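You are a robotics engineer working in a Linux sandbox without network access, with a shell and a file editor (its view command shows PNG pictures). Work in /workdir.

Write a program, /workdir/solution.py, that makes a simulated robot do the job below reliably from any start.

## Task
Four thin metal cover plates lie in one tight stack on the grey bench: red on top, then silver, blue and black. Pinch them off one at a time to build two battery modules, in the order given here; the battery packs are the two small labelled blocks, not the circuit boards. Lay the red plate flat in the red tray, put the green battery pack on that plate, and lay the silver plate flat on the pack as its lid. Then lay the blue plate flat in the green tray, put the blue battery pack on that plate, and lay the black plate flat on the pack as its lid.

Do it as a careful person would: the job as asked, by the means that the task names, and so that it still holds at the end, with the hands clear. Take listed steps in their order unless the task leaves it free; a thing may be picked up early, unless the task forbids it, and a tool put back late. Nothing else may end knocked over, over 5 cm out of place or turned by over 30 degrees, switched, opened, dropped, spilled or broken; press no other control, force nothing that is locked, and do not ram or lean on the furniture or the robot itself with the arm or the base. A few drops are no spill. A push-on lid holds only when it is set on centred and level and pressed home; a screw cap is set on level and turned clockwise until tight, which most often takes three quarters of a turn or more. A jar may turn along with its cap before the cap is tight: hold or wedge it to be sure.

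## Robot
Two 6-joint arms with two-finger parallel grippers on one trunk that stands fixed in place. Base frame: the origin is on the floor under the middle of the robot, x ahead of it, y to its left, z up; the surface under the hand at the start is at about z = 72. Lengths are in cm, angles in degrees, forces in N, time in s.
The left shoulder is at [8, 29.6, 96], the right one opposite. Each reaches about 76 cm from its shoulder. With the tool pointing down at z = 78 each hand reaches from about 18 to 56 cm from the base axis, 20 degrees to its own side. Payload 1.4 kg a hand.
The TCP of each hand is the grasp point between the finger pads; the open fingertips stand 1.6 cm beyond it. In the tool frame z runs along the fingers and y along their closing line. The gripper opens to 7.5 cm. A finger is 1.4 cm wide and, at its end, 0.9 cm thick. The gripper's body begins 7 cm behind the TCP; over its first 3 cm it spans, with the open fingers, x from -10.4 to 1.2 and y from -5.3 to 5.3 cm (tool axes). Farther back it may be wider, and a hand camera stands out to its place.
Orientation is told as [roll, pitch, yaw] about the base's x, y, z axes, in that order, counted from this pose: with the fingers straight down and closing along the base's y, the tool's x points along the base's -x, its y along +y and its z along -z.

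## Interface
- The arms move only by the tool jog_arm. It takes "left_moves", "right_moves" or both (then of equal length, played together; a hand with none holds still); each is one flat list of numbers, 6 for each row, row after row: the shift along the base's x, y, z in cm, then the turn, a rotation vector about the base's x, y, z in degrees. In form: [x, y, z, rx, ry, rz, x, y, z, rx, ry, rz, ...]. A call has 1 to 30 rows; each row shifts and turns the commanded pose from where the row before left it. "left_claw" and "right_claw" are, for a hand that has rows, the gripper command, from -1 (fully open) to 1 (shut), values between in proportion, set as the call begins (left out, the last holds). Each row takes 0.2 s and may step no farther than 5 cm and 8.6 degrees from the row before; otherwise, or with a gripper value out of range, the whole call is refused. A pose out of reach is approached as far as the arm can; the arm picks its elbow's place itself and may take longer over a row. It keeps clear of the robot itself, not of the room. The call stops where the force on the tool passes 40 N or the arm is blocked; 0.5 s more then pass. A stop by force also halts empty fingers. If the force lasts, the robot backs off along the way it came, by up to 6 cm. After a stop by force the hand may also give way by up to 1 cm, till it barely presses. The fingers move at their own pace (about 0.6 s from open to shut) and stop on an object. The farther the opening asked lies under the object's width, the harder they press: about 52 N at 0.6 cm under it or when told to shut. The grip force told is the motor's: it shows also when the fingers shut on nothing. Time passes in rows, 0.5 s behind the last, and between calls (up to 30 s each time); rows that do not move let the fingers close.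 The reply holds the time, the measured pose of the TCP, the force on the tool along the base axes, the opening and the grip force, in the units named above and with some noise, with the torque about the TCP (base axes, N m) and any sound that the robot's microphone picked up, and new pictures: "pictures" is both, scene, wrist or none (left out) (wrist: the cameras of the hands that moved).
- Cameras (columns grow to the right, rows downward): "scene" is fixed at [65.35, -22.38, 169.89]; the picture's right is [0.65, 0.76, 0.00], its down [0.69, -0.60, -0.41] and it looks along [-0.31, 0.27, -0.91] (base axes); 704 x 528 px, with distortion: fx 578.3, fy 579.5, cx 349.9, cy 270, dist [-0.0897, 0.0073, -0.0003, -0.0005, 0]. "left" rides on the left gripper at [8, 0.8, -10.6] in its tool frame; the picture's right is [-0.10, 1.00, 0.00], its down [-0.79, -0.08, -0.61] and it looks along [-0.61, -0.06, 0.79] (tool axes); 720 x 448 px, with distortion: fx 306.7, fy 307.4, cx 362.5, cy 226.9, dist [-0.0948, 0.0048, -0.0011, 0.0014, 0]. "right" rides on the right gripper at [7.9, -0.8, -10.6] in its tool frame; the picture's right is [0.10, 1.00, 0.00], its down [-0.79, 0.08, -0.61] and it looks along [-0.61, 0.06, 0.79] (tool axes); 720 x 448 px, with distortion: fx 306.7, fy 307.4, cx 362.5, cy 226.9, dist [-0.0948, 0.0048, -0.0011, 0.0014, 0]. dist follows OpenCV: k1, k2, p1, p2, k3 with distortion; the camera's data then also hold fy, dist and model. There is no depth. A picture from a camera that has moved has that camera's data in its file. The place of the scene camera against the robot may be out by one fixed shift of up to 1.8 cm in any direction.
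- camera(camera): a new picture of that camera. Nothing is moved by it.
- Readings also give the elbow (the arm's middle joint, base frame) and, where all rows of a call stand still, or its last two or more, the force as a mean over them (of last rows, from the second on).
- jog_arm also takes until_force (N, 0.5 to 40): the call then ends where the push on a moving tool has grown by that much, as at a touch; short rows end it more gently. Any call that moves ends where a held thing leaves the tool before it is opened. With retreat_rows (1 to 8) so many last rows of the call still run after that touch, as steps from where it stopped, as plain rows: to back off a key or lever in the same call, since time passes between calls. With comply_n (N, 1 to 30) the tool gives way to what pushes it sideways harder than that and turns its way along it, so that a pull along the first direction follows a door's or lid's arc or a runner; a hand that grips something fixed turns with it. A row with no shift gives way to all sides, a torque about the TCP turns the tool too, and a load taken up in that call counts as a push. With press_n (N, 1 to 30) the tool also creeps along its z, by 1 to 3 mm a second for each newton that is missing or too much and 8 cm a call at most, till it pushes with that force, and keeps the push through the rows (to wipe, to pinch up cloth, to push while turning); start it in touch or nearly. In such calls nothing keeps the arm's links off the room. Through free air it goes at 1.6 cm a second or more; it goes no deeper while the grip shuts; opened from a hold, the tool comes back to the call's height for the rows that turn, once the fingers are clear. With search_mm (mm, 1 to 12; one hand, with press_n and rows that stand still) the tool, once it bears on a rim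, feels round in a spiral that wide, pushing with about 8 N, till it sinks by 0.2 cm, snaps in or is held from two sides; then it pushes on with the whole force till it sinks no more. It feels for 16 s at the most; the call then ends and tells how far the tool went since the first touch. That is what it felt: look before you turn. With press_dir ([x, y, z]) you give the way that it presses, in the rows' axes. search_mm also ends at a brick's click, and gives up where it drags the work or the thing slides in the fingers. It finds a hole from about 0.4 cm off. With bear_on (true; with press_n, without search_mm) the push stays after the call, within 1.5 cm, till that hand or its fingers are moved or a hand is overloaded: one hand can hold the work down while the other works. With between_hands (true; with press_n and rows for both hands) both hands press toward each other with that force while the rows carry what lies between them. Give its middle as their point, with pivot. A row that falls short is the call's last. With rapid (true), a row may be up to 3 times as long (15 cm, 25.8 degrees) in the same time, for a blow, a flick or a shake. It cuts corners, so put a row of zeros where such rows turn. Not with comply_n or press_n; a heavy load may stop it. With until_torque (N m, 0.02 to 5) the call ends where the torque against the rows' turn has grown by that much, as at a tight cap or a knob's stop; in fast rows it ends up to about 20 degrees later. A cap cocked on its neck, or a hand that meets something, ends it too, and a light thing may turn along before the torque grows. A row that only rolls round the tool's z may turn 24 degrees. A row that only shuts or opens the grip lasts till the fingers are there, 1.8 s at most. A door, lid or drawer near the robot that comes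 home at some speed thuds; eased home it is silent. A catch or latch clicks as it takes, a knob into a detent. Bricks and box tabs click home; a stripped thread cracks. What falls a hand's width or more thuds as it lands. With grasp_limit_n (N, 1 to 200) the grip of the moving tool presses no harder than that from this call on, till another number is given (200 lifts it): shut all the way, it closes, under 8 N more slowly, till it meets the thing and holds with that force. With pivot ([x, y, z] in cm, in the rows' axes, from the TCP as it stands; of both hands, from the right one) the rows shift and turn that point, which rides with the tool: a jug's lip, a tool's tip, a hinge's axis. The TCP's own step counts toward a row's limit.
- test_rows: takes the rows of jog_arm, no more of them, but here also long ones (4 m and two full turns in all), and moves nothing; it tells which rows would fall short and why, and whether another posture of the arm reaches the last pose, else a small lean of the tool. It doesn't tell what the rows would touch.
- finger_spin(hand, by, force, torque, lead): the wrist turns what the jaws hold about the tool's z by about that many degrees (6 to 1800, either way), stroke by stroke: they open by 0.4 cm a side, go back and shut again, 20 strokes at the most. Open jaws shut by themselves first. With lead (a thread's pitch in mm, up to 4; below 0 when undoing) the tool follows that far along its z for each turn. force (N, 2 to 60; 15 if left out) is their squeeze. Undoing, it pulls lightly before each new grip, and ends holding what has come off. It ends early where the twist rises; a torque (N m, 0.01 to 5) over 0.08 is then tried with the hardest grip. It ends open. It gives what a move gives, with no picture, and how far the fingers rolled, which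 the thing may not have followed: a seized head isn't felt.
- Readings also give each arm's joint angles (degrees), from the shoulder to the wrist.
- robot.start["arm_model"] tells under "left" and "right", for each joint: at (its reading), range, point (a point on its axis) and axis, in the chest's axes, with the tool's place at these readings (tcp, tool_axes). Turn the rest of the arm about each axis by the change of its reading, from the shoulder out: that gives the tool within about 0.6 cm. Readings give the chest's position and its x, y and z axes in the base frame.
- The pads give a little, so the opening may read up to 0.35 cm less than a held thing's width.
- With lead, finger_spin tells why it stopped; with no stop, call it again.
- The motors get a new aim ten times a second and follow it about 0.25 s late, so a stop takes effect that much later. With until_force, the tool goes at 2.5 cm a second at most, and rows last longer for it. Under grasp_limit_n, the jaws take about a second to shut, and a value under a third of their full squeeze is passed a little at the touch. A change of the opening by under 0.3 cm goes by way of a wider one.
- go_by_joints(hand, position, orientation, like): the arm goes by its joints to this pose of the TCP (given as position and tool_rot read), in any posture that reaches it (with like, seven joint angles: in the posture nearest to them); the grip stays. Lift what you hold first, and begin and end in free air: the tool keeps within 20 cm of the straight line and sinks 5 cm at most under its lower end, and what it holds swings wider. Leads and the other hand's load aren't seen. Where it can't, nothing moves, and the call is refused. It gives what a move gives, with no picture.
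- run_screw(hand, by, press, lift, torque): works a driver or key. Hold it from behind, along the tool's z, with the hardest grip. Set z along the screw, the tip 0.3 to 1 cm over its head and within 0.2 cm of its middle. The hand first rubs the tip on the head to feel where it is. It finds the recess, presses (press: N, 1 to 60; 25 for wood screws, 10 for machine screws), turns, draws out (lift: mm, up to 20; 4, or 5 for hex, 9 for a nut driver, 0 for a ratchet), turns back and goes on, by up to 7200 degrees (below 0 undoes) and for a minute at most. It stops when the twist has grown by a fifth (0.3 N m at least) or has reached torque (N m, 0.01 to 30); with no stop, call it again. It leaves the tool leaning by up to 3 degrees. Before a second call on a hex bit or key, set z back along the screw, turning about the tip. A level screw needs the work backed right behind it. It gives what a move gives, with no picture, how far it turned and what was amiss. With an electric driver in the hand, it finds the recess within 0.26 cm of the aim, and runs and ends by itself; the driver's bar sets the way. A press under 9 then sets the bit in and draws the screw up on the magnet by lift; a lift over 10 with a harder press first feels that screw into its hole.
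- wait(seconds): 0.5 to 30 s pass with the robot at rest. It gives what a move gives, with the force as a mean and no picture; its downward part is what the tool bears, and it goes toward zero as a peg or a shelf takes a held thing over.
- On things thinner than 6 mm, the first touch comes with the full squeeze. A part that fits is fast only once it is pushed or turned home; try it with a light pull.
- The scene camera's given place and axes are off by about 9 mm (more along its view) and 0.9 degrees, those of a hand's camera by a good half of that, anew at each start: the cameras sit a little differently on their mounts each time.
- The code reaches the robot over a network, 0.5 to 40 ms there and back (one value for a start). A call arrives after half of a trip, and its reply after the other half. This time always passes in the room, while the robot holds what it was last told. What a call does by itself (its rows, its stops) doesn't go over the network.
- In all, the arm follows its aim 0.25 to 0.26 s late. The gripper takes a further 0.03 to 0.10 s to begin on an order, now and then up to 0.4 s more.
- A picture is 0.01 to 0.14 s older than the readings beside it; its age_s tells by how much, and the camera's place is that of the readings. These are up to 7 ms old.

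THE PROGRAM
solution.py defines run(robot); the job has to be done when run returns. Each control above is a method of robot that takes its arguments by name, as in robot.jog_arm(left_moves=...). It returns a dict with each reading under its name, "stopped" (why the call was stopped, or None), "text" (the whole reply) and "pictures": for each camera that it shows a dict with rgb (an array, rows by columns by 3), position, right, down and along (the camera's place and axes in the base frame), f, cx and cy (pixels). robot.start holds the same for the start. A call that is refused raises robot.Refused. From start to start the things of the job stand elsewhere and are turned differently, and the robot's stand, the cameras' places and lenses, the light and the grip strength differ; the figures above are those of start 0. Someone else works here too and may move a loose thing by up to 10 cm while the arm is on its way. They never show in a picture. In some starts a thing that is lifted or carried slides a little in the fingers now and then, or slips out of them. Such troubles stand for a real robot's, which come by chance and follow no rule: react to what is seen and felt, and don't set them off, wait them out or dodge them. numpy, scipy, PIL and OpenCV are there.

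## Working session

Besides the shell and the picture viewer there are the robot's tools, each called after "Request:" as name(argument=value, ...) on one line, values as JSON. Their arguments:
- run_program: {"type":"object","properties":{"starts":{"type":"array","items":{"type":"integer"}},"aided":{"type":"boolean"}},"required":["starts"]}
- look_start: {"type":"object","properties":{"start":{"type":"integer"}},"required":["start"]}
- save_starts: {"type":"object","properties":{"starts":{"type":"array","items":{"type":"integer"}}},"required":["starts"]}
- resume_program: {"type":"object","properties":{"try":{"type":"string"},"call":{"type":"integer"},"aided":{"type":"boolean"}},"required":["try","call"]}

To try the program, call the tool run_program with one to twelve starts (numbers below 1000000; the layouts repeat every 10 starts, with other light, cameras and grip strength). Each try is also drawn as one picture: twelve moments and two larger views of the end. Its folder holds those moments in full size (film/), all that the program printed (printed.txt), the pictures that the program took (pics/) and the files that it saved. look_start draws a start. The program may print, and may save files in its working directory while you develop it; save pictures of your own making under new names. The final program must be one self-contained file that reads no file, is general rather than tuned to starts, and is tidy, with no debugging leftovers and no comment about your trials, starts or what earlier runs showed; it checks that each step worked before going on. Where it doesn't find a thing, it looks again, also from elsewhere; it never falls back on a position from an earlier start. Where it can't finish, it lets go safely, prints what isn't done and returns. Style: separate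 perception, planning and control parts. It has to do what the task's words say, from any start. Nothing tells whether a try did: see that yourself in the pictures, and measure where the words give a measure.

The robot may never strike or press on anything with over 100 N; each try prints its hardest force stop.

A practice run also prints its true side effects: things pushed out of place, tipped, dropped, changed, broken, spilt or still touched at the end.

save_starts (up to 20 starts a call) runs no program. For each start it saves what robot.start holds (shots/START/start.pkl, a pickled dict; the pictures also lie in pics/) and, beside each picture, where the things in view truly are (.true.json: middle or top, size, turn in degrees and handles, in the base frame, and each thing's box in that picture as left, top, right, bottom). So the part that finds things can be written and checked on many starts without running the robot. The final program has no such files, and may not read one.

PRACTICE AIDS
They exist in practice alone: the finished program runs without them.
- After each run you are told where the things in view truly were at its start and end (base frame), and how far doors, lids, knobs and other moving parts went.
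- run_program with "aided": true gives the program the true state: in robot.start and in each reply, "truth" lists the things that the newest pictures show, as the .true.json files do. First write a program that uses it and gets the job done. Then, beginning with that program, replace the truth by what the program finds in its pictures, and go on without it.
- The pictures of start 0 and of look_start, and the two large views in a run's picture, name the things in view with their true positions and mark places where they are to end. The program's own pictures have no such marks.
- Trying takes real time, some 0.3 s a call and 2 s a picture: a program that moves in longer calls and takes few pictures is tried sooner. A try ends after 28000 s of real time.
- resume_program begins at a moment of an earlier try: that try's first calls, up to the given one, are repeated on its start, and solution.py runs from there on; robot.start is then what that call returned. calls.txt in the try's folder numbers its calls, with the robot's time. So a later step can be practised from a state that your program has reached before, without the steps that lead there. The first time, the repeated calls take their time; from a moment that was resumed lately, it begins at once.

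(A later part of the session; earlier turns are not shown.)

Request:
run_program(starts=[240,241,242,243,244,245,246,247,248,249])

```text
start 240: the program ran to its end; ended at 548 s after 294 calls; force stops 0; side effects: none; picture: runs/042_start240/film.png
truly, at the start (base frame, cm): aluminium plate middle [44.0, -27.0, 72.7], turned -90.0 degrees; red rework tray middle [46.4, 4.5, 73.2], turned 173.0 degrees; battery pack middle [43.0, 22.5, 73.1], turned -158.0 degrees; aluminium plate middle [44.0, -27.0, 72.5], turned -90.0 degrees; aluminium plate middle [44.0, -27.0, 72.3], turned -90.0 degrees; green pass tray middle [42.0, -13.0, 73.2], turned 0.0 degrees; battery pack middle [56.1, 25.4, 73.1], turned -132.0 degrees; aluminium plate middle [44.0, -27.0, 72.1], turned -90.0 degrees; circuit board middle [58.0, -27.0, 72.9], turned -86.0 degrees
truly, at the end (base frame, cm): aluminium plate middle [44.5, 4.8, 72.5], turned -67.0 degrees; red rework tray middle [46.4, 4.5, 73.2], turned 173.0 degrees; aluminium plate middle [44.4, 4.5, 74.9], turned -67.0 degrees; aluminium plate middle [42.1, -12.9, 72.5], turned -90.0 degrees; green pass tray middle [42.0, -13.0, 73.2], turned 0.0 degrees; battery pack middle [42.0, -13.2, 73.7], turned -180.0 degrees; aluminium plate middle [41.8, -13.0, 74.9], turned -89.0 degrees; flash button middle [59.2, -49.0, 77.2], slid to -0.0 (shut 0.0, open 0.4); test button middle [59.2, -44.0, 77.2], slid to -0.0 (shut 0.0, open 0.4); engrave button middle [65.0, 45.0, 78.7], slid to -0.0 (shut 0.0, open 0.4); main switch middle [65.0, 55.0, 79.1], turned to 0.0 degrees (shut 0.0, open 90.0); inspect button middle [65.0, 37.0, 78.7], slid to -0.0 (shut 0.0, open 0.4); circuit board middle [58.0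, -27.0, 72.9], turned -86.0 degrees; tester lid clamp middle [67.1, -61.8, 81.7], turned to 90.0 degrees (shut 0.0, open 90.0); hex key middle [65.5, -31.0, 72.2], turned -85.0 degrees; tester lid middle [72.8, -52.0, 80.0], turned to -0.0 degrees (shut 0.0, open 100.0)
truly, parts that move: engrave button slides from 0 (shut) to 4 (open) mm: -0 at the start, -0 to -0 on the way, -0 at the end; main switch turns from 0 (shut) to 90 (open) degrees: 0 at the start, 0 to 0 on the way, 0 at the end; inspect button slides from 0 (shut) to 4 (open) mm: -0 at the start, -0 to -0 on the way, -0 at the end; flash button slides from 0 (shut) to 4 (open) mm: -0 at the start, -0 to -0 on the way, -0 at the end; test button slides from 0 (shut) to 4 (open) mm: -0 at the start, -0 to -0 on the way, -0 at the end; tester lid clamp turns from 0 (shut) to 90 (open) degrees: 90 at the start, 90 to 90 on the way, 90 at the end; tester lid turns from 0 (shut) to 100 (open) degrees: -0 at the start, -0 to -0 on the way, -0 at the end; kitchen scale tare button slides from 0 (shut) to 2 (open) mm: -0 at the start, -0 to -0 on the way, -0 at the end
the right arm stopped: stopped in row 4 (right hand): the held thing left the tool; the commanded pose is now the measured one
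the right arm stopped: stopped in row 12 (right hand): the held thing left the tool; the commanded pose is now the measured one

start 241: the program ran to its end; ended at 820 s after 378 calls; force stops 0; side effects: none; picture: runs/042_start241/film.png
truly, at the start (base frame, cm): aluminium plate middle [44.0, -27.0, 72.7], turned -90.0 degrees; red rework tray middle [33.6, 4.8, 73.2], turned -2.0 degrees; battery pack middle [47.9, 22.4, 73.1], turned 20.0 degrees; aluminium plate middle [44.0, -27.0, 72.5], turned -90.0 degrees; aluminium plate middle [44.0, -27.0, 72.3], turned -90.0 degrees; green pass tray middle [42.0, -13.0, 73.2], turned 0.0 degrees; battery pack middle [53.3, 5.0, 73.1], turned 2.0 degrees; aluminium plate middle [44.0, -27.0, 72.1], turned -90.0 degrees; circuit board middle [58.0, -27.0, 72.9], turned -86.0 degrees; inspect button middle [65.0, 37.0, 78.7], slid to -0.0 (shut 0.0, open 0.4); test button middle [59.2, -44.0, 77.2], slid to -0.0 (shut 0.0, open 0.4); hex key middle [65.5, -31.0, 72.2], turned -85.0 degrees; flash button middle [59.2, -49.0, 77.2], slid to -0.0 (shut 0.0, open 0.4); engrave button middle [65.0, 45.0, 78.7], slid to -0.0 (shut 0.0, open 0.4); reset button middle [73.0, 34.5, 78.7], slid to -0.0 (shut 0.0, open 0.4)
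truly, at the end (base frame, cm): aluminium plate middle [33.3, 5.1, 72.5], turned -92.0 degrees; red rework tray middle [33.3, 4.8, 73.2], turned -2.0 degrees; battery pack middle [33.0, 4.8, 73.7], turned -2.0 degrees; aluminium plate middle [32.7, 4.8, 74.9], turned 89.0 degrees; aluminium plate middle [50.4, -10.6, 72.5], turned -92.0 degrees; green pass tray middle [50.4, -10.9, 73.2], turned -3.0 degrees; battery pack middle [53.3, 5.0, 73.1], turned 2.0 degrees; aluminium plate middle [44.0, -27.0, 72.1], turned -90.0 degrees; flash button middle [59.2, -49.0, 77.2], slid to -0.0 (shut 0.0, open 0.4); test button middle [59.2, -44.0, 77.2], slid to -0.0 (shut 0.0, open 0.4); engrave button middle [65.0, 45.0, 78.7], slid to -0.0 (shut 0.0, open 0.4); main switch middle [65.0, 55.0, 79.1], turned to 0.0 degrees (shut 0.0, open 90.0); inspect button middle [65.0, 37.0, 78.7], slid to -0.0 (shut 0.0, open 0.4); circuit board middle [58.0, -27.0, 72.9], turned -86.0 degrees; tester lid clamp middle [67.1, -61.8, 81.7], turned to 90.0 degrees (shut 0.0, open 90.0); hex key middle [65.5, -31.0, 72.2], turned -85.0 degrees
truly, parts that move: inspect button slides from 0 (shut) to 4 (open) mm: -0 at the start, -0 to -0 on the way, -0 at the end; test button slides from 0 (shut) to 4 (open) mm: -0 at the start, -0 to -0 on the way, -0 at the end; flash button slides from 0 (shut) to 4 (open) mm: -0 at the start, -0 to -0 on the way, -0 at the end; engrave button slides from 0 (shut) to 4 (open) mm: -0 at the start, -0 to -0 on the way, -0 at the end; reset button slides from 0 (shut) to 4 (open) mm: -0 at the start, -0 to -0 on the way, -0 at the end; main switch turns from 0 (shut) to 90 (open) degrees: 0 at the start, 0 to 0 on the way, 0 at the end; tester lid clamp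 turns from 0 (shut) to 90 (open) degrees: 90 at the start, 90 to 90 on the way, 90 at the end; tester lid turns from 0 (shut) to 100 (open) degrees: -0 at the start, -0 to -0 on the way, -0 at the end
the right hand does not settle
the right arm stopped: stopped in row 30 (right hand): the held thing left the tool; the commanded pose is now the measured one
the red tray is not where it was
the red tray is not where it was
the red tray is not where it was
the red tray is not where it was
the red tray is not where it was
the red tray is not where it was
the red tray is not where it was
the red tray is not where it was
the red tray is not where it was
the red tray is not where it was
the red tray is not where it was
the red tray is not where it was
Not done: the blue pack on the blue plate.
Not done: the black plate on the blue pack.

start 242: the program ran to its end; ended at 555 s after 299 calls; force stops 0; side effects: none; picture: runs/042_start242/film.png
truly, at the start (base frame, cm): aluminium plate middle [49.0, -27.0, 72.7], turned -90.0 degrees; red rework tray middle [42.8, 13.1, 73.2], turned 45.0 degrees; battery pack middle [42.9, 29.4, 73.1], turned 86.0 degrees; aluminium plate middle [49.0, -27.0, 72.5], turned -90.0 degrees; aluminium plate middle [49.0, -27.0, 72.3], turned -90.0 degrees; green pass tray middle [47.0, -13.0, 73.2], turned 0.0 degrees; battery pack middle [65.0, 20.9, 73.1], turned -110.0 degrees; aluminium plate middle [49.0, -27.0, 72.1], turned -90.0 degrees; circuit board middle [63.0, -27.0, 72.9], turned -86.0 degrees; inspect button middle [70.0, 37.0, 78.7], slid to -0.0 (shut 0.0, open 0.4)
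truly, at the end (base frame, cm): aluminium plate middle [47.0, 5.8, 72.5], turned -60.0 degrees; red rework tray middle [49.8, 8.9, 73.2], turned 45.0 degrees; aluminium plate middle [46.2, 5.3, 74.9], turned -60.0 degrees; aluminium plate middle [45.0, -12.8, 72.5], turned -91.0 degrees; green pass tray middle [46.8, -13.0, 73.2], turned 0.0 degrees; battery pack middle [44.5, -13.1, 73.7], turned 179.0 degrees; aluminium plate middle [44.4, -13.1, 74.9], turned -91.0 degrees; engrave button middle [70.0, 45.0, 78.7], slid to -0.0 (shut 0.0, open 0.4); main switch middle [70.0, 55.0, 79.1], turned to 0.0 degrees (shut 0.0, open 90.0); inspect button middle [70.0, 37.0, 78.7], slid to -0.0 (shut 0.0, open 0.4); circuit board middle [63.0, -27.0, 72.9], turned -86.0 degrees
truly, parts that move: inspect button slides from 0 (shut) to 4 (open) mm: -0 at the start, -0 to -0 on the way, -0 at the end; engrave button slides from 0 (shut) to 4 (open) mm: -0 at the start, -0 to -0 on the way, -0 at the end; main switch turns from 0 (shut) to 90 (open) degrees: 0 at the start, 0 to 0 on the way, 0 at the end; flash button slides from 0 (shut) to 4 (open) mm: -0 at the start, -0 to -0 on the way, -0 at the end; test button slides from 0 (shut) to 4 (open) mm: -0 at the start, -0 to -0 on the way, -0 at the end; reset button slides from 0 (shut) to 4 (open) mm: -0 at the start, -0 to -0 on the way, -0 at the end; kitchen scale tare button slides from 0 (shut) to 2 (open) mm: -0 at the start, -0 to -0 on the way, -0 at the end; tester lid turns from 0 (shut) to 100 (open) degrees: -0 at the start, -0 to -0 on the way, -0 at the end

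start 243: the program ran to its end; ended at 491 s after 278 calls; force stops 0; side effects: none; picture: runs/042_start243/film.png
truly, at the start (base frame, cm): aluminium plate middle [44.0, -22.0, 72.7], turned -90.0 degrees; red rework tray middle [32.7, 10.6, 73.2], turned 174.0 degrees; battery pack middle [29.0, 31.6, 73.1], turned 121.0 degrees; aluminium plate middle [44.0, -22.0, 72.5], turned -90.0 degrees; aluminium plate middle [44.0, -22.0, 72.3], turned -90.0 degrees; green pass tray middle [41.4, -6.1, 73.2], turned -178.0 degrees; battery pack middle [57.9, 16.7, 73.1], turned -116.0 degrees; aluminium plate middle [44.0, -22.0, 72.1], turned -90.0 degrees; circuit board middle [58.0, -22.0, 72.9], turned -86.0 degrees; inspect button middle [65.0, 42.0, 78.7], slid to -0.0 (shut 0.0, open 0.4); engrave button middle [65.0, 50.0, 78.7], slid to -0.0 (shut 0.0, open 0.4); reset button middle [73.0, 39.5, 78.7], slid to -0.0 (shut 0.0, open 0.4); hex key middle [65.5, -26.0, 72.2], turned -85.0 degrees
truly, at the end (base frame, cm): aluminium plate middle [31.1, 11.0, 72.5], turned -6.0 degrees; red rework tray middle [32.7, 10.9, 73.2], turned 174.0 degrees; aluminium plate middle [31.4, 10.9, 74.9], turned -6.0 degrees; aluminium plate middle [47.1, -7.4, 72.5], turned -88.0 degrees; green pass tray middle [41.4, -6.1, 73.2], turned -178.0 degrees; battery pack middle [47.2, -8.0, 73.7], turned -179.0 degrees; aluminium plate middle [46.9, -7.7, 74.9], turned -88.0 degrees; flash button middle [59.2, -44.0, 77.2], slid to -0.0 (shut 0.0, open 0.4); test button middle [59.2, -39.0, 77.2], slid to -0.0 (shut 0.0, open 0.4); inspect button middle [65.0, 42.0, 78.7], slid to -0.0 (shut 0.0, open 0.4); tester lid clamp middle [67.1, -56.8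, 81.7], turned to 90.0 degrees (shut 0.0, open 90.0); circuit board middle [58.0, -22.0, 72.9], turned -86.0 degrees; reset button middle [73.0, 39.5, 78.7], slid to -0.0 (shut 0.0, open 0.4); tester lid middle [72.8, -47.0, 80.0], turned to -0.0 degrees (shut 0.0, open 100.0)
truly, parts that move: inspect button slides from 0 (shut) to 4 (open) mm: -0 at the start, -0 to -0 on the way, -0 at the end; engrave button slides from 0 (shut) to 4 (open) mm: -0 at the start, -0 to -0 on the way, -0 at the end; reset button slides from 0 (shut) to 4 (open) mm: -0 at the start, -0 to -0 on the way, -0 at the end; main switch turns from 0 (shut) to 90 (open) degrees: 0 at the start, 0 to 0 on the way, 0 at the end; flash button slides from 0 (shut) to 4 (open) mm: -0 at the start, -0 to -0 on the way, -0 at the end; test button slides from 0 (shut) to 4 (open) mm: -0 at the start, -0 to -0 on the way, -0 at the end; tester lid clamp turns from 0 (shut) to 90 (open) degrees: 90 at the start, 90 to 90 on the way, 90 at the end; tester lid turns from 0 (shut) to 100 (open) degrees: -0 at the start, -0 to -0 on the way, -0 at the end
the right arm stopped: stopped in row 12 (right hand): the held thing left the tool; the commanded pose is now the measured one
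the right arm stopped: stopped in row 7 (right hand): the held thing left the tool; the commanded pose is now the measured one

start 244: the program ran to its end; ended at 617 s after 344 calls; force stops 0; side effects: none; picture: runs/042_start244/film.png
truly, at the start (base frame, cm): aluminium plate middle [44.0, -27.0, 72.7], turned -90.0 degrees; red rework tray middle [36.7, 6.7, 73.2], turned 98.0 degrees; battery pack middle [45.4, 34.8, 73.1], turned -132.0 degrees; aluminium plate middle [44.0, -27.0, 72.5], turned -90.0 degrees; aluminium plate middle [44.0, -27.0, 72.3], turned -90.0 degrees; green pass tray middle [42.0, -13.0, 73.2], turned 0.0 degrees; battery pack middle [52.5, 16.1, 73.1], turned 24.0 degrees; aluminium plate middle [44.0, -27.0, 72.1], turned -90.0 degrees; inspect button middle [65.0, 37.0, 78.7], slid to -0.0 (shut 0.0, open 0.4); engrave button middle [65.0, 45.0, 78.7], slid to -0.0 (shut 0.0, open 0.4); circuit board middle [58.0, -27.0, 72.9], turned -86.0 degrees; reset button middle [73.0, 34.5, 78.7], slid to -0.0 (shut 0.0, open 0.4)
truly, at the end (base frame, cm): aluminium plate middle [36.6, 6.9, 72.5], turned -82.0 degrees; red rework tray middle [36.7, 6.7, 73.2], turned 98.0 degrees; aluminium plate middle [36.5, 7.1, 74.9], turned -82.0 degrees; aluminium plate middle [46.1, -13.6, 72.5], turned -90.0 degrees; green pass tray middle [42.0, -13.0, 73.2], turned 0.0 degrees; battery pack middle [45.9, -13.3, 73.7], turned 0.0 degrees; aluminium plate middle [45.7, -13.2, 74.9], turned -90.0 degrees; flash button middle [59.2, -49.0, 77.2], slid to -0.0 (shut 0.0, open 0.4); test button middle [59.2, -44.0, 77.2], slid to -0.0 (shut 0.0, open 0.4); engrave button middle [65.0, 45.0, 78.7], slid to -0.0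 (shut 0.0, open 0.4); main switch middle [65.0, 55.0, 79.1], turned to 0.0 degrees (shut 0.0, open 90.0); circuit board middle [58.0, -27.0, 72.9], turned -86.0 degrees; inspect button middle [65.0, 37.0, 78.7], slid to -0.0 (shut 0.0, open 0.4); tester lid clamp middle [67.1, -61.8, 81.7], turned to 90.0 degrees (shut 0.0, open 90.0); hex key middle [65.5, -31.0, 72.2], turned -85.0 degrees; tester lid middle [72.8, -52.0, 80.0], turned to -0.0 degrees (shut 0.0, open 100.0)
truly, parts that move: inspect button slides from 0 (shut) to 4 (open) mm: -0 at the start, -0 to -0 on the way, -0 at the end; engrave button slides from 0 (shut) to 4 (open) mm: -0 at the start, -0 to -0 on the way, -0 at the end; reset button slides from 0 (shut) to 4 (open) mm: -0 at the start, -0 to -0 on the way, -0 at the end; main switch turns from 0 (shut) to 90 (open) degrees: 0 at the start, 0 to 0 on the way, 0 at the end; flash button slides from 0 (shut) to 4 (open) mm: -0 at the start, -0 to -0 on the way, -0 at the end; test button slides from 0 (shut) to 4 (open) mm: -0 at the start, -0 to -0 on the way, -0 at the end; tester lid clamp turns from 0 (shut) to 90 (open) degrees: 90 at the start, 90 to 90 on the way, 90 at the end; tester lid turns from 0 (shut) to 100 (open) degrees: -0 at the start, -0 to -0 on the way, -0 at the end
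the right arm stopped: stopped in row 10 (right hand): the held thing left the tool; the commanded pose is now the measured one
the right hand does not settle
the blue pack is not in its place

start 245: the program ran to its end; ended at 528 s after 294 calls; force stops 0; side effects: none; picture: runs/042_start245/film.png
truly, at the start (base frame, cm): aluminium plate middle [44.0, -27.0, 72.7], turned -90.0 degrees; red rework tray middle [36.2, 2.9, 73.2], turned 1.0 degrees; battery pack middle [33.4, 20.8, 73.1], turned 143.0 degrees; aluminium plate middle [44.0, -27.0, 72.5], turned -90.0 degrees; aluminium plate middle [44.0, -27.0, 72.3], turned -90.0 degrees; green pass tray middle [42.0, -13.0, 73.2], turned 0.0 degrees; battery pack middle [50.4, 22.6, 73.1], turned -68.0 degrees; aluminium plate middle [44.0, -27.0, 72.1], turned -90.0 degrees; test button middle [59.2, -44.0, 77.2], slid to -0.0 (shut 0.0, open 0.4); flash button middle [59.2, -49.0, 77.2], slid to -0.0 (shut 0.0, open 0.4); inspect button middle [65.0, 37.0, 78.7], slid to -0.0 (shut 0.0, open 0.4); engrave button middle [65.0, 45.0, 78.7], slid to -0.0 (shut 0.0, open 0.4); circuit board middle [58.0, -27.0, 72.9], turned -86.0 degrees; reset button middle [73.0, 34.5, 78.7], slid to -0.0 (shut 0.0, open 0.4)
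truly, at the end (base frame, cm): aluminium plate middle [36.4, 2.9, 72.5], turned 1.0 degrees; red rework tray middle [36.2, 2.9, 73.2], turned 1.0 degrees; aluminium plate middle [36.3, 3.0, 74.9], turned 1.0 degrees; aluminium plate middle [42.0, -12.8, 72.5], turned -90.0 degrees; green pass tray middle [42.3, -13.0, 73.2], turned 0.0 degrees; battery pack middle [41.8, -12.9, 73.7], turned -180.0 degrees; aluminium plate middle [41.7, -12.7, 74.9], turned -90.0 degrees; engrave button middle [65.0, 45.0, 78.7], slid to -0.0 (shut 0.0, open 0.4); main switch middle [65.0, 55.0, 79.1], turned to 0.0 degrees (shut 0.0, open 90.0); inspect button middle [65.0, 37.0, 78.7], slid to -0.0 (shut 0.0, open 0.4); circuit board middle [58.0, -27.0, 72.9], turned -86.0 degrees; tester lid clamp middle [67.1, -61.8, 81.7], turned to 90.0 degrees (shut 0.0, open 90.0); hex key middle [65.5, -31.0, 72.2], turned -85.0 degrees; tester lid middle [72.8, -52.0, 80.0], turned to -0.0 degrees (shut 0.0, open 100.0)
truly, parts that move: test button slides from 0 (shut) to 4 (open) mm: -0 at the start, -0 to -0 on the way, -0 at the end; flash button slides from 0 (shut) to 4 (open) mm: -0 at the start, -0 to -0 on the way, -0 at the end; inspect button slides from 0 (shut) to 4 (open) mm: -0 at the start, -0 to -0 on the way, -0 at the end; engrave button slides from 0 (shut) to 4 (open) mm: -0 at the start, -0 to -0 on the way, -0 at the end; reset button slides from 0 (shut) to 4 (open) mm: -0 at the start, -0 to -0 on the way, -0 at the end; main switch turns from 0 (shut) to 90 (open) degrees: 0 at the start, 0 to 0 on the way, 0 at the end; tester lid clamp turns from 0 (shut) to 90 (open) degrees: 90 at the start, 90 to 90 on the way, 90 at the end; tester lid turns from 0 (shut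) to 100 (open) degrees: -0 at the start, -0 to -0 on the way, -0 at the end
the right arm stopped: stopped in row 14 (right hand): the held thing left the tool; the commanded pose is now the measured one
the fingers did not close well on the black plate

start 246: the program ran to its end; ended at 509 s after 278 calls; force stops 0; side effects: none; picture: runs/042_start246/film.png
truly, at the start (base frame, cm): aluminium plate middle [44.0, -27.0, 72.7], turned -90.0 degrees; red rework tray middle [43.3, 8.1, 73.2], turned 19.0 degrees; battery pack middle [33.9, 29.2, 73.1], turned 43.0 degrees; aluminium plate middle [44.0, -27.0, 72.5], turned -90.0 degrees; aluminium plate middle [44.0, -27.0, 72.3], turned -90.0 degrees; green pass tray middle [47.2, -12.3, 73.2], turned -4.0 degrees; battery pack middle [60.3, 13.8, 73.1], turned -31.0 degrees; aluminium plate middle [44.0, -27.0, 72.1], turned -90.0 degrees; inspect button middle [65.0, 37.0, 78.7], slid to -0.0 (shut 0.0, open 0.4); circuit board middle [58.0, -27.0, 72.9], turned -86.0 degrees; engrave button middle [65.0, 45.0, 78.7], slid to -0.0 (shut 0.0, open 0.4); reset button middle [73.0, 34.5, 78.7], slid to -0.0 (shut 0.0, open 0.4)
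truly, at the end (base frame, cm): aluminium plate middle [41.7, 7.3, 72.5], turned -56.0 degrees; red rework tray middle [43.6, 8.3, 73.2], turned 19.0 degrees; aluminium plate middle [41.2, 7.0, 74.9], turned -57.0 degrees; aluminium plate middle [45.1, -12.2, 72.5], turned 175.0 degrees; green pass tray middle [47.2, -12.1, 73.2], turned -4.0 degrees; battery pack middle [45.1, -12.6, 73.7], turned -94.0 degrees; aluminium plate middle [45.0, -12.8, 74.9], turned -4.0 degrees; flash button middle [59.2, -49.0, 77.2], slid to -0.0 (shut 0.0, open 0.4); test button middle [59.2, -44.0, 77.2], slid to -0.0 (shut 0.0, open 0.4); inspect button middle [65.0, 37.0, 78.7], slid to -0.0 (shut 0.0, open 0.4); circuit board middle [58.0, -27.0, 72.9], turned -86.0 degrees; tester lid clamp middle [67.1, -61.8, 81.7], turned to 90.0 degrees (shut 0.0, open 90.0); hex key middle [65.5, -31.0, 72.2], turned -85.0 degrees; tester lid middle [72.8, -52.0, 80.0], turned to -0.0 degrees (shut 0.0, open 100.0)
truly, parts that move: inspect button slides from 0 (shut) to 4 (open) mm: -0 at the start, -0 to -0 on the way, -0 at the end; engrave button slides from 0 (shut) to 4 (open) mm: -0 at the start, -0 to -0 on the way, -0 at the end; reset button slides from 0 (shut) to 4 (open) mm: -0 at the start, -0 to -0 on the way, -0 at the end; main switch turns from 0 (shut) to 90 (open) degrees: 0 at the start, 0 to 0 on the way, 0 at the end; flash button slides from 0 (shut) to 4 (open) mm: -0 at the start, -0 to -0 on the way, -0 at the end; test button slides from 0 (shut) to 4 (open) mm: -0 at the start, -0 to -0 on the way, -0 at the end; tester lid clamp turns from 0 (shut) to 90 (open) degrees: 90 at the start, 90 to 90 on the way, 90 at the end; kitchen scale tare button slides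 from 0 (shut) to 2 (open) mm: -0 at the start, -0 to -0 on the way, -0 at the end
the fingers did not close well on the blue plate

start 247: the program ran to its end; ended at 435 s after 235 calls; force stops 0; side effects: none; picture: runs/042_start247/film.png
truly, at the start (base frame, cm): aluminium plate middle [44.0, -22.0, 72.7], turned -90.0 degrees; red rework tray middle [42.0, 7.0, 73.2], turned 0.0 degrees; battery pack middle [34.2, 20.5, 73.1], turned 45.0 degrees; aluminium plate middle [44.0, -22.0, 72.5], turned -90.0 degrees; aluminium plate middle [44.0, -22.0, 72.3], turned -90.0 degrees; green pass tray middle [42.0, -8.0, 73.2], turned 0.0 degrees; battery pack middle [50.3, 25.2, 73.1], turned -169.0 degrees; aluminium plate middle [44.0, -22.0, 72.1], turned -90.0 degrees; flash button middle [59.2, -44.0, 77.2], slid to -0.0 (shut 0.0, open 0.4); test button middle [59.2, -39.0, 77.2], slid to -0.0 (shut 0.0, open 0.4); tester lid clamp middle [67.1, -56.8, 81.7], turned to 90.0 degrees (shut 0.0, open 90.0); tester lid middle [72.8, -47.0, 80.0], turned to -0.0 degrees (shut 0.0, open 100.0); circuit board middle [58.0, -22.0, 72.9], turned -86.0 degrees; sprung pin bed middle [73.0, -47.0, 76.8], slid to -0.0 (shut 0.0, open 0.1); inspect button middle [65.0, 42.0, 78.7], slid to -0.0 (shut 0.0, open 0.4); hex key middle [65.5, -26.0, 72.2], turned -85.0 degrees
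truly, at the end (base frame, cm): aluminium plate middle [41.7, 7.4, 72.5], turned -32.0 degrees; red rework tray middle [42.0, 7.0, 73.2], turned 0.0 degrees; battery pack middle [41.9, 7.5, 73.7], turned 58.0 degrees; aluminium plate middle [41.6, 7.8, 74.9], turned -32.0 degrees; aluminium plate middle [39.8, -7.7, 72.5], turned -90.0 degrees; green pass tray middle [41.7, -8.0, 73.2], turned 0.0 degrees; battery pack middle [39.7, -7.9, 73.7], turned -180.0 degrees; aluminium plate middle [39.6, -7.6, 74.9], turned -89.0 degrees; test button middle [59.2, -39.0, 77.2], slid to -0.0 (shut 0.0, open 0.4); engrave button middle [65.0, 50.0, 78.7], slid to -0.0 (shut 0.0, open 0.4); inspect button middle [65.0, 42.0, 78.7], slid to -0.0 (shut 0.0, open 0.4); tester lid clamp middle [67.1, -56.8, 81.7], turned to 90.0 degrees (shut 0.0, open 90.0); main switch middle [65.0, 60.0, 79.1], turned to 0.0 degrees (shut 0.0, open 90.0); circuit board middle [58.0, -22.0, 72.9], turned -86.0 degrees; tester lid middle [72.8, -47.0, 80.0], turned to -0.0 degrees (shut 0.0, open 100.0)
truly, parts that move: flash button slides from 0 (shut) to 4 (open) mm: -0 at the start, -0 to -0 on the way, -0 at the end; test button slides from 0 (shut) to 4 (open) mm: -0 at the start, -0 to -0 on the way, -0 at the end; tester lid clamp turns from 0 (shut) to 90 (open) degrees: 90 at the start, 90 to 90 on the way, 90 at the end; tester lid turns from 0 (shut) to 100 (open) degrees: -0 at the start, -0 to -0 on the way, -0 at the end; sprung pin bed slides from 0 (shut) to 1 (open) mm: -0 at the start, -0 to -0 on the way, -0 at the end; inspect button slides from 0 (shut) to 4 (open) mm: -0 at the start, -0 to -0 on the way, -0 at the end; engrave button slides from 0 (shut) to 4 (open)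 mm: -0 at the start, -0 to -0 on the way, -0 at the end; main switch turns from 0 (shut) to 90 (open) degrees: 0 at the start, 0 to 0 on the way, 0 at the end
the right arm stopped: stopped in row 18 (right hand): the held thing left the tool; the commanded pose is now the measured one

start 248: the program ran to its end; ended at 881 s after 414 calls; force stops 0; side effects: none; picture: runs/042_start248/film.png
truly, at the start (base frame, cm): aluminium plate middle [44.0, -22.0, 72.7], turned -90.0 degrees; red rework tray middle [36.1, 9.8, 73.2], turned -171.0 degrees; battery pack middle [31.6, 26.1, 73.1], turned 63.0 degrees; aluminium plate middle [44.0, -22.0, 72.5], turned -90.0 degrees; aluminium plate middle [44.0, -22.0, 72.3], turned -90.0 degrees; green pass tray middle [46.3, -7.8, 73.2], turned 174.0 degrees; battery pack middle [53.2, 30.1, 73.1], turned -35.0 degrees; aluminium plate middle [44.0, -22.0, 72.1], turned -90.0 degrees; flash button middle [59.2, -44.0, 77.2], slid to -0.0 (shut 0.0, open 0.4); test button middle [59.2, -39.0, 77.2], slid to -0.0 (shut 0.0, open 0.4); tester lid clamp middle [67.1, -56.8, 81.7], turned to 90.0 degrees (shut 0.0, open 90.0); circuit board middle [58.0, -22.0, 72.9], turned -86.0 degrees; tester lid middle [72.8, -47.0, 80.0], turned to -0.0 degrees (shut 0.0, open 100.0); sprung pin bed middle [73.0, -47.0, 76.8], slid to -0.0 (shut 0.0, open 0.1); hex key middle [65.5, -26.0, 72.2], turned -85.0 degrees; inspect button middle [65.0, 42.0, 78.7], slid to -0.0 (shut 0.0, open 0.4)
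truly, at the end (base frame, cm): aluminium plate middle [36.3, 9.6, 72.5], turned -51.0 degrees; red rework tray middle [36.3, 10.0, 73.2], turned -171.0 degrees; aluminium plate middle [36.4, 9.5, 74.9], turned -51.0 degrees; aluminium plate middle [46.4, -8.0, 72.5], turned -5.0 degrees; green pass tray middle [46.3, -7.8, 73.2], turned 174.0 degrees; battery pack middle [46.2, -8.2, 73.7], turned -96.0 degrees; aluminium plate middle [46.3, -8.4, 74.9], turned -5.0 degrees; flash button middle [59.2, -44.0, 77.2], slid to -0.0 (shut 0.0, open 0.4); test button middle [59.2, -39.0, 77.2], slid to -0.0 (shut 0.0, open 0.4); engrave button middle [65.0, 50.0, 78.7], slid to -0.0 (shut 0.0, open 0.4); inspect button middle [65.0, 42.0, 78.7], slid to -0.0 (shut 0.0, open 0.4); main switch middle [65.0, 60.0, 79.1], turned to 0.0 degrees (shut 0.0, open 90.0); tester lid clamp middle [67.1, -56.8, 81.7], turned to 90.0 degrees (shut 0.0, open 90.0); circuit board middle [58.0, -22.0, 72.9], turned -86.0 degrees; tester lid middle [72.8, -47.0, 80.0], turned to -0.0 degrees (shut 0.0, open 100.0); hex key middle [65.5, -26.0, 72.2], turned -85.0 degrees
truly, parts that move: flash button slides from 0 (shut) to 4 (open) mm: -0 at the start, -0 to -0 on the way, -0 at the end; test button slides from 0 (shut) to 4 (open) mm: -0 at the start, -0 to -0 on the way, -0 at the end; tester lid clamp turns from 0 (shut) to 90 (open) degrees: 90 at the start, 90 to 90 on the way, 90 at the end; tester lid turns from 0 (shut) to 100 (open) degrees: -0 at the start, -0 to -0 on the way, -0 at the end; sprung pin bed slides from 0 (shut) to 1 (open) mm: -0 at the start, -0 to -0 on the way, -0 at the end; inspect button slides from 0 (shut) to 4 (open) mm: -0 at the start, -0 to -0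 on the way, -0 at the end; engrave button slides from 0 (shut) to 4 (open) mm: -0 at the start, -0 to -0 on the way, -0 at the end; main switch turns from 0 (shut) to 90 (open) degrees: 0 at the start, 0 to 0 on the way, 0 at the end
the right arm stopped: stopped in row 4 (right hand): the held thing left the tool; the commanded pose is now the measured one
the left arm stopped: stopped in row 11 (left hand): the held thing left the tool; the commanded pose is now the measured one
the right arm stopped: stopped in row 21 (right hand): the held thing left the tool; the commanded pose is now the measured one
the right hand does not settle

start 249: the program ran to its end; ended at 479 s after 260 calls; force stops 0; side effects: none; picture: runs/042_start249/film.png
truly, at the start (base frame, cm): aluminium plate middle [44.0, -27.0, 72.7], turned -90.0 degrees; red rework tray middle [35.9, 5.1, 73.2], turned -179.0 degrees; battery pack middle [39.3, 19.9, 73.1], turned 152.0 degrees; aluminium plate middle [44.0, -27.0, 72.5], turned -90.0 degrees; aluminium plate middle [44.0, -27.0, 72.3], turned -90.0 degrees; green pass tray middle [36.6, -12.0, 73.2], turned 15.0 degrees; battery pack middle [62.1, 17.0, 73.1], turned 180.0 degrees; aluminium plate middle [44.0, -27.0, 72.1], turned -90.0 degrees; circuit board middle [58.0, -27.0, 72.9], turned -86.0 degrees
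truly, at the end (base frame, cm): aluminium plate middle [36.0, 5.2, 72.5], turned 1.0 degrees; red rework tray middle [35.9, 5.3, 73.2], turned -179.0 degrees; aluminium plate middle [35.9, 5.4, 74.9], turned 1.0 degrees; aluminium plate middle [43.3, -12.1, 72.5], turned -74.0 degrees; green pass tray middle [45.6, -11.7, 73.2], turned 16.0 degrees; battery pack middle [43.3, -12.6, 73.7], turned -165.0 degrees; aluminium plate middle [43.2, -12.3, 74.9], turned -75.0 degrees; flash button middle [59.2, -49.0, 77.2], slid to -0.0 (shut 0.0, open 0.4); test button middle [59.2, -44.0, 77.2], slid to -0.0 (shut 0.0, open 0.4); engrave button middle [65.0, 45.0, 78.7], slid to -0.0 (shut 0.0, open 0.4); main switch middle [65.0, 55.0, 79.1], turned to 0.0 degrees (shut 0.0, open 90.0); inspect button middle [65.0, 37.0, 78.7], slid to -0.0 (shut 0.0, open 0.4); circuit board middle [58.0, -27.0, 72.9], turned -86.0 degrees; tester lid clamp middle [67.1, -61.8, 81.7], turned to 90.0 degrees (shut 0.0, open 90.0); hex key middle [65.5, -31.0, 72.2], turned -85.0 degrees; tester lid middle [72.8, -52.0, 80.0], turned to -0.0 degrees (shut 0.0, open 100.0)
truly, parts that move: engrave button slides from 0 (shut) to 4 (open) mm: -0 at the start, -0 to -0 on the way, -0 at the end; main switch turns from 0 (shut) to 90 (open) degrees: 0 at the start, 0 to 0 on the way, 0 at the end; inspect button slides from 0 (shut) to 4 (open) mm: -0 at the start, -0 to -0 on the way, -0 at the end; flash button slides from 0 (shut) to 4 (open) mm: -0 at the start, -0 to -0 on the way, -0 at the end; test button slides from 0 (shut) to 4 (open) mm: -0 at the start, -0 to -0 on the way, -0 at the end; tester lid clamp turns from 0 (shut) to 90 (open) degrees: 90 at the start, 90 to 90 on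 the way, 90 at the end; tester lid turns from 0 (shut) to 100 (open) degrees: -0 at the start, -0 to -0 on the way, -0 at the end; kitchen scale tare button slides from 0 (shut) to 2 (open) mm: -0 at the start, -0 to -0 on the way, -0 at the end
```

```bash
cd /workdir; ls; cmp solution.py bak/solution_042.py && echo same; wc -l src/*.py; ls runs | tail -15
```

```text
__pycache__
bak
build.sh
dev
pics
runs
shots
solution.py
src
start0
same
   37 src/00_head.py
  166 src/10_geometry.py
  111 src/20_views.py
  249 src/30_outlines.py
  165 src/40_calibration.py
  327 src/50_world.py
  291 src/60_planning.py
  167 src/70_control.py
  264 src/80_handling.py
  201 src/90_job.py
 1978 total
041_start235
041_start236
041_start237
041_start238
041_start239
042_start240
042_start241
042_start242
042_start243
042_start244
042_start245
042_start246
042_start247
042_start248
042_start249
```

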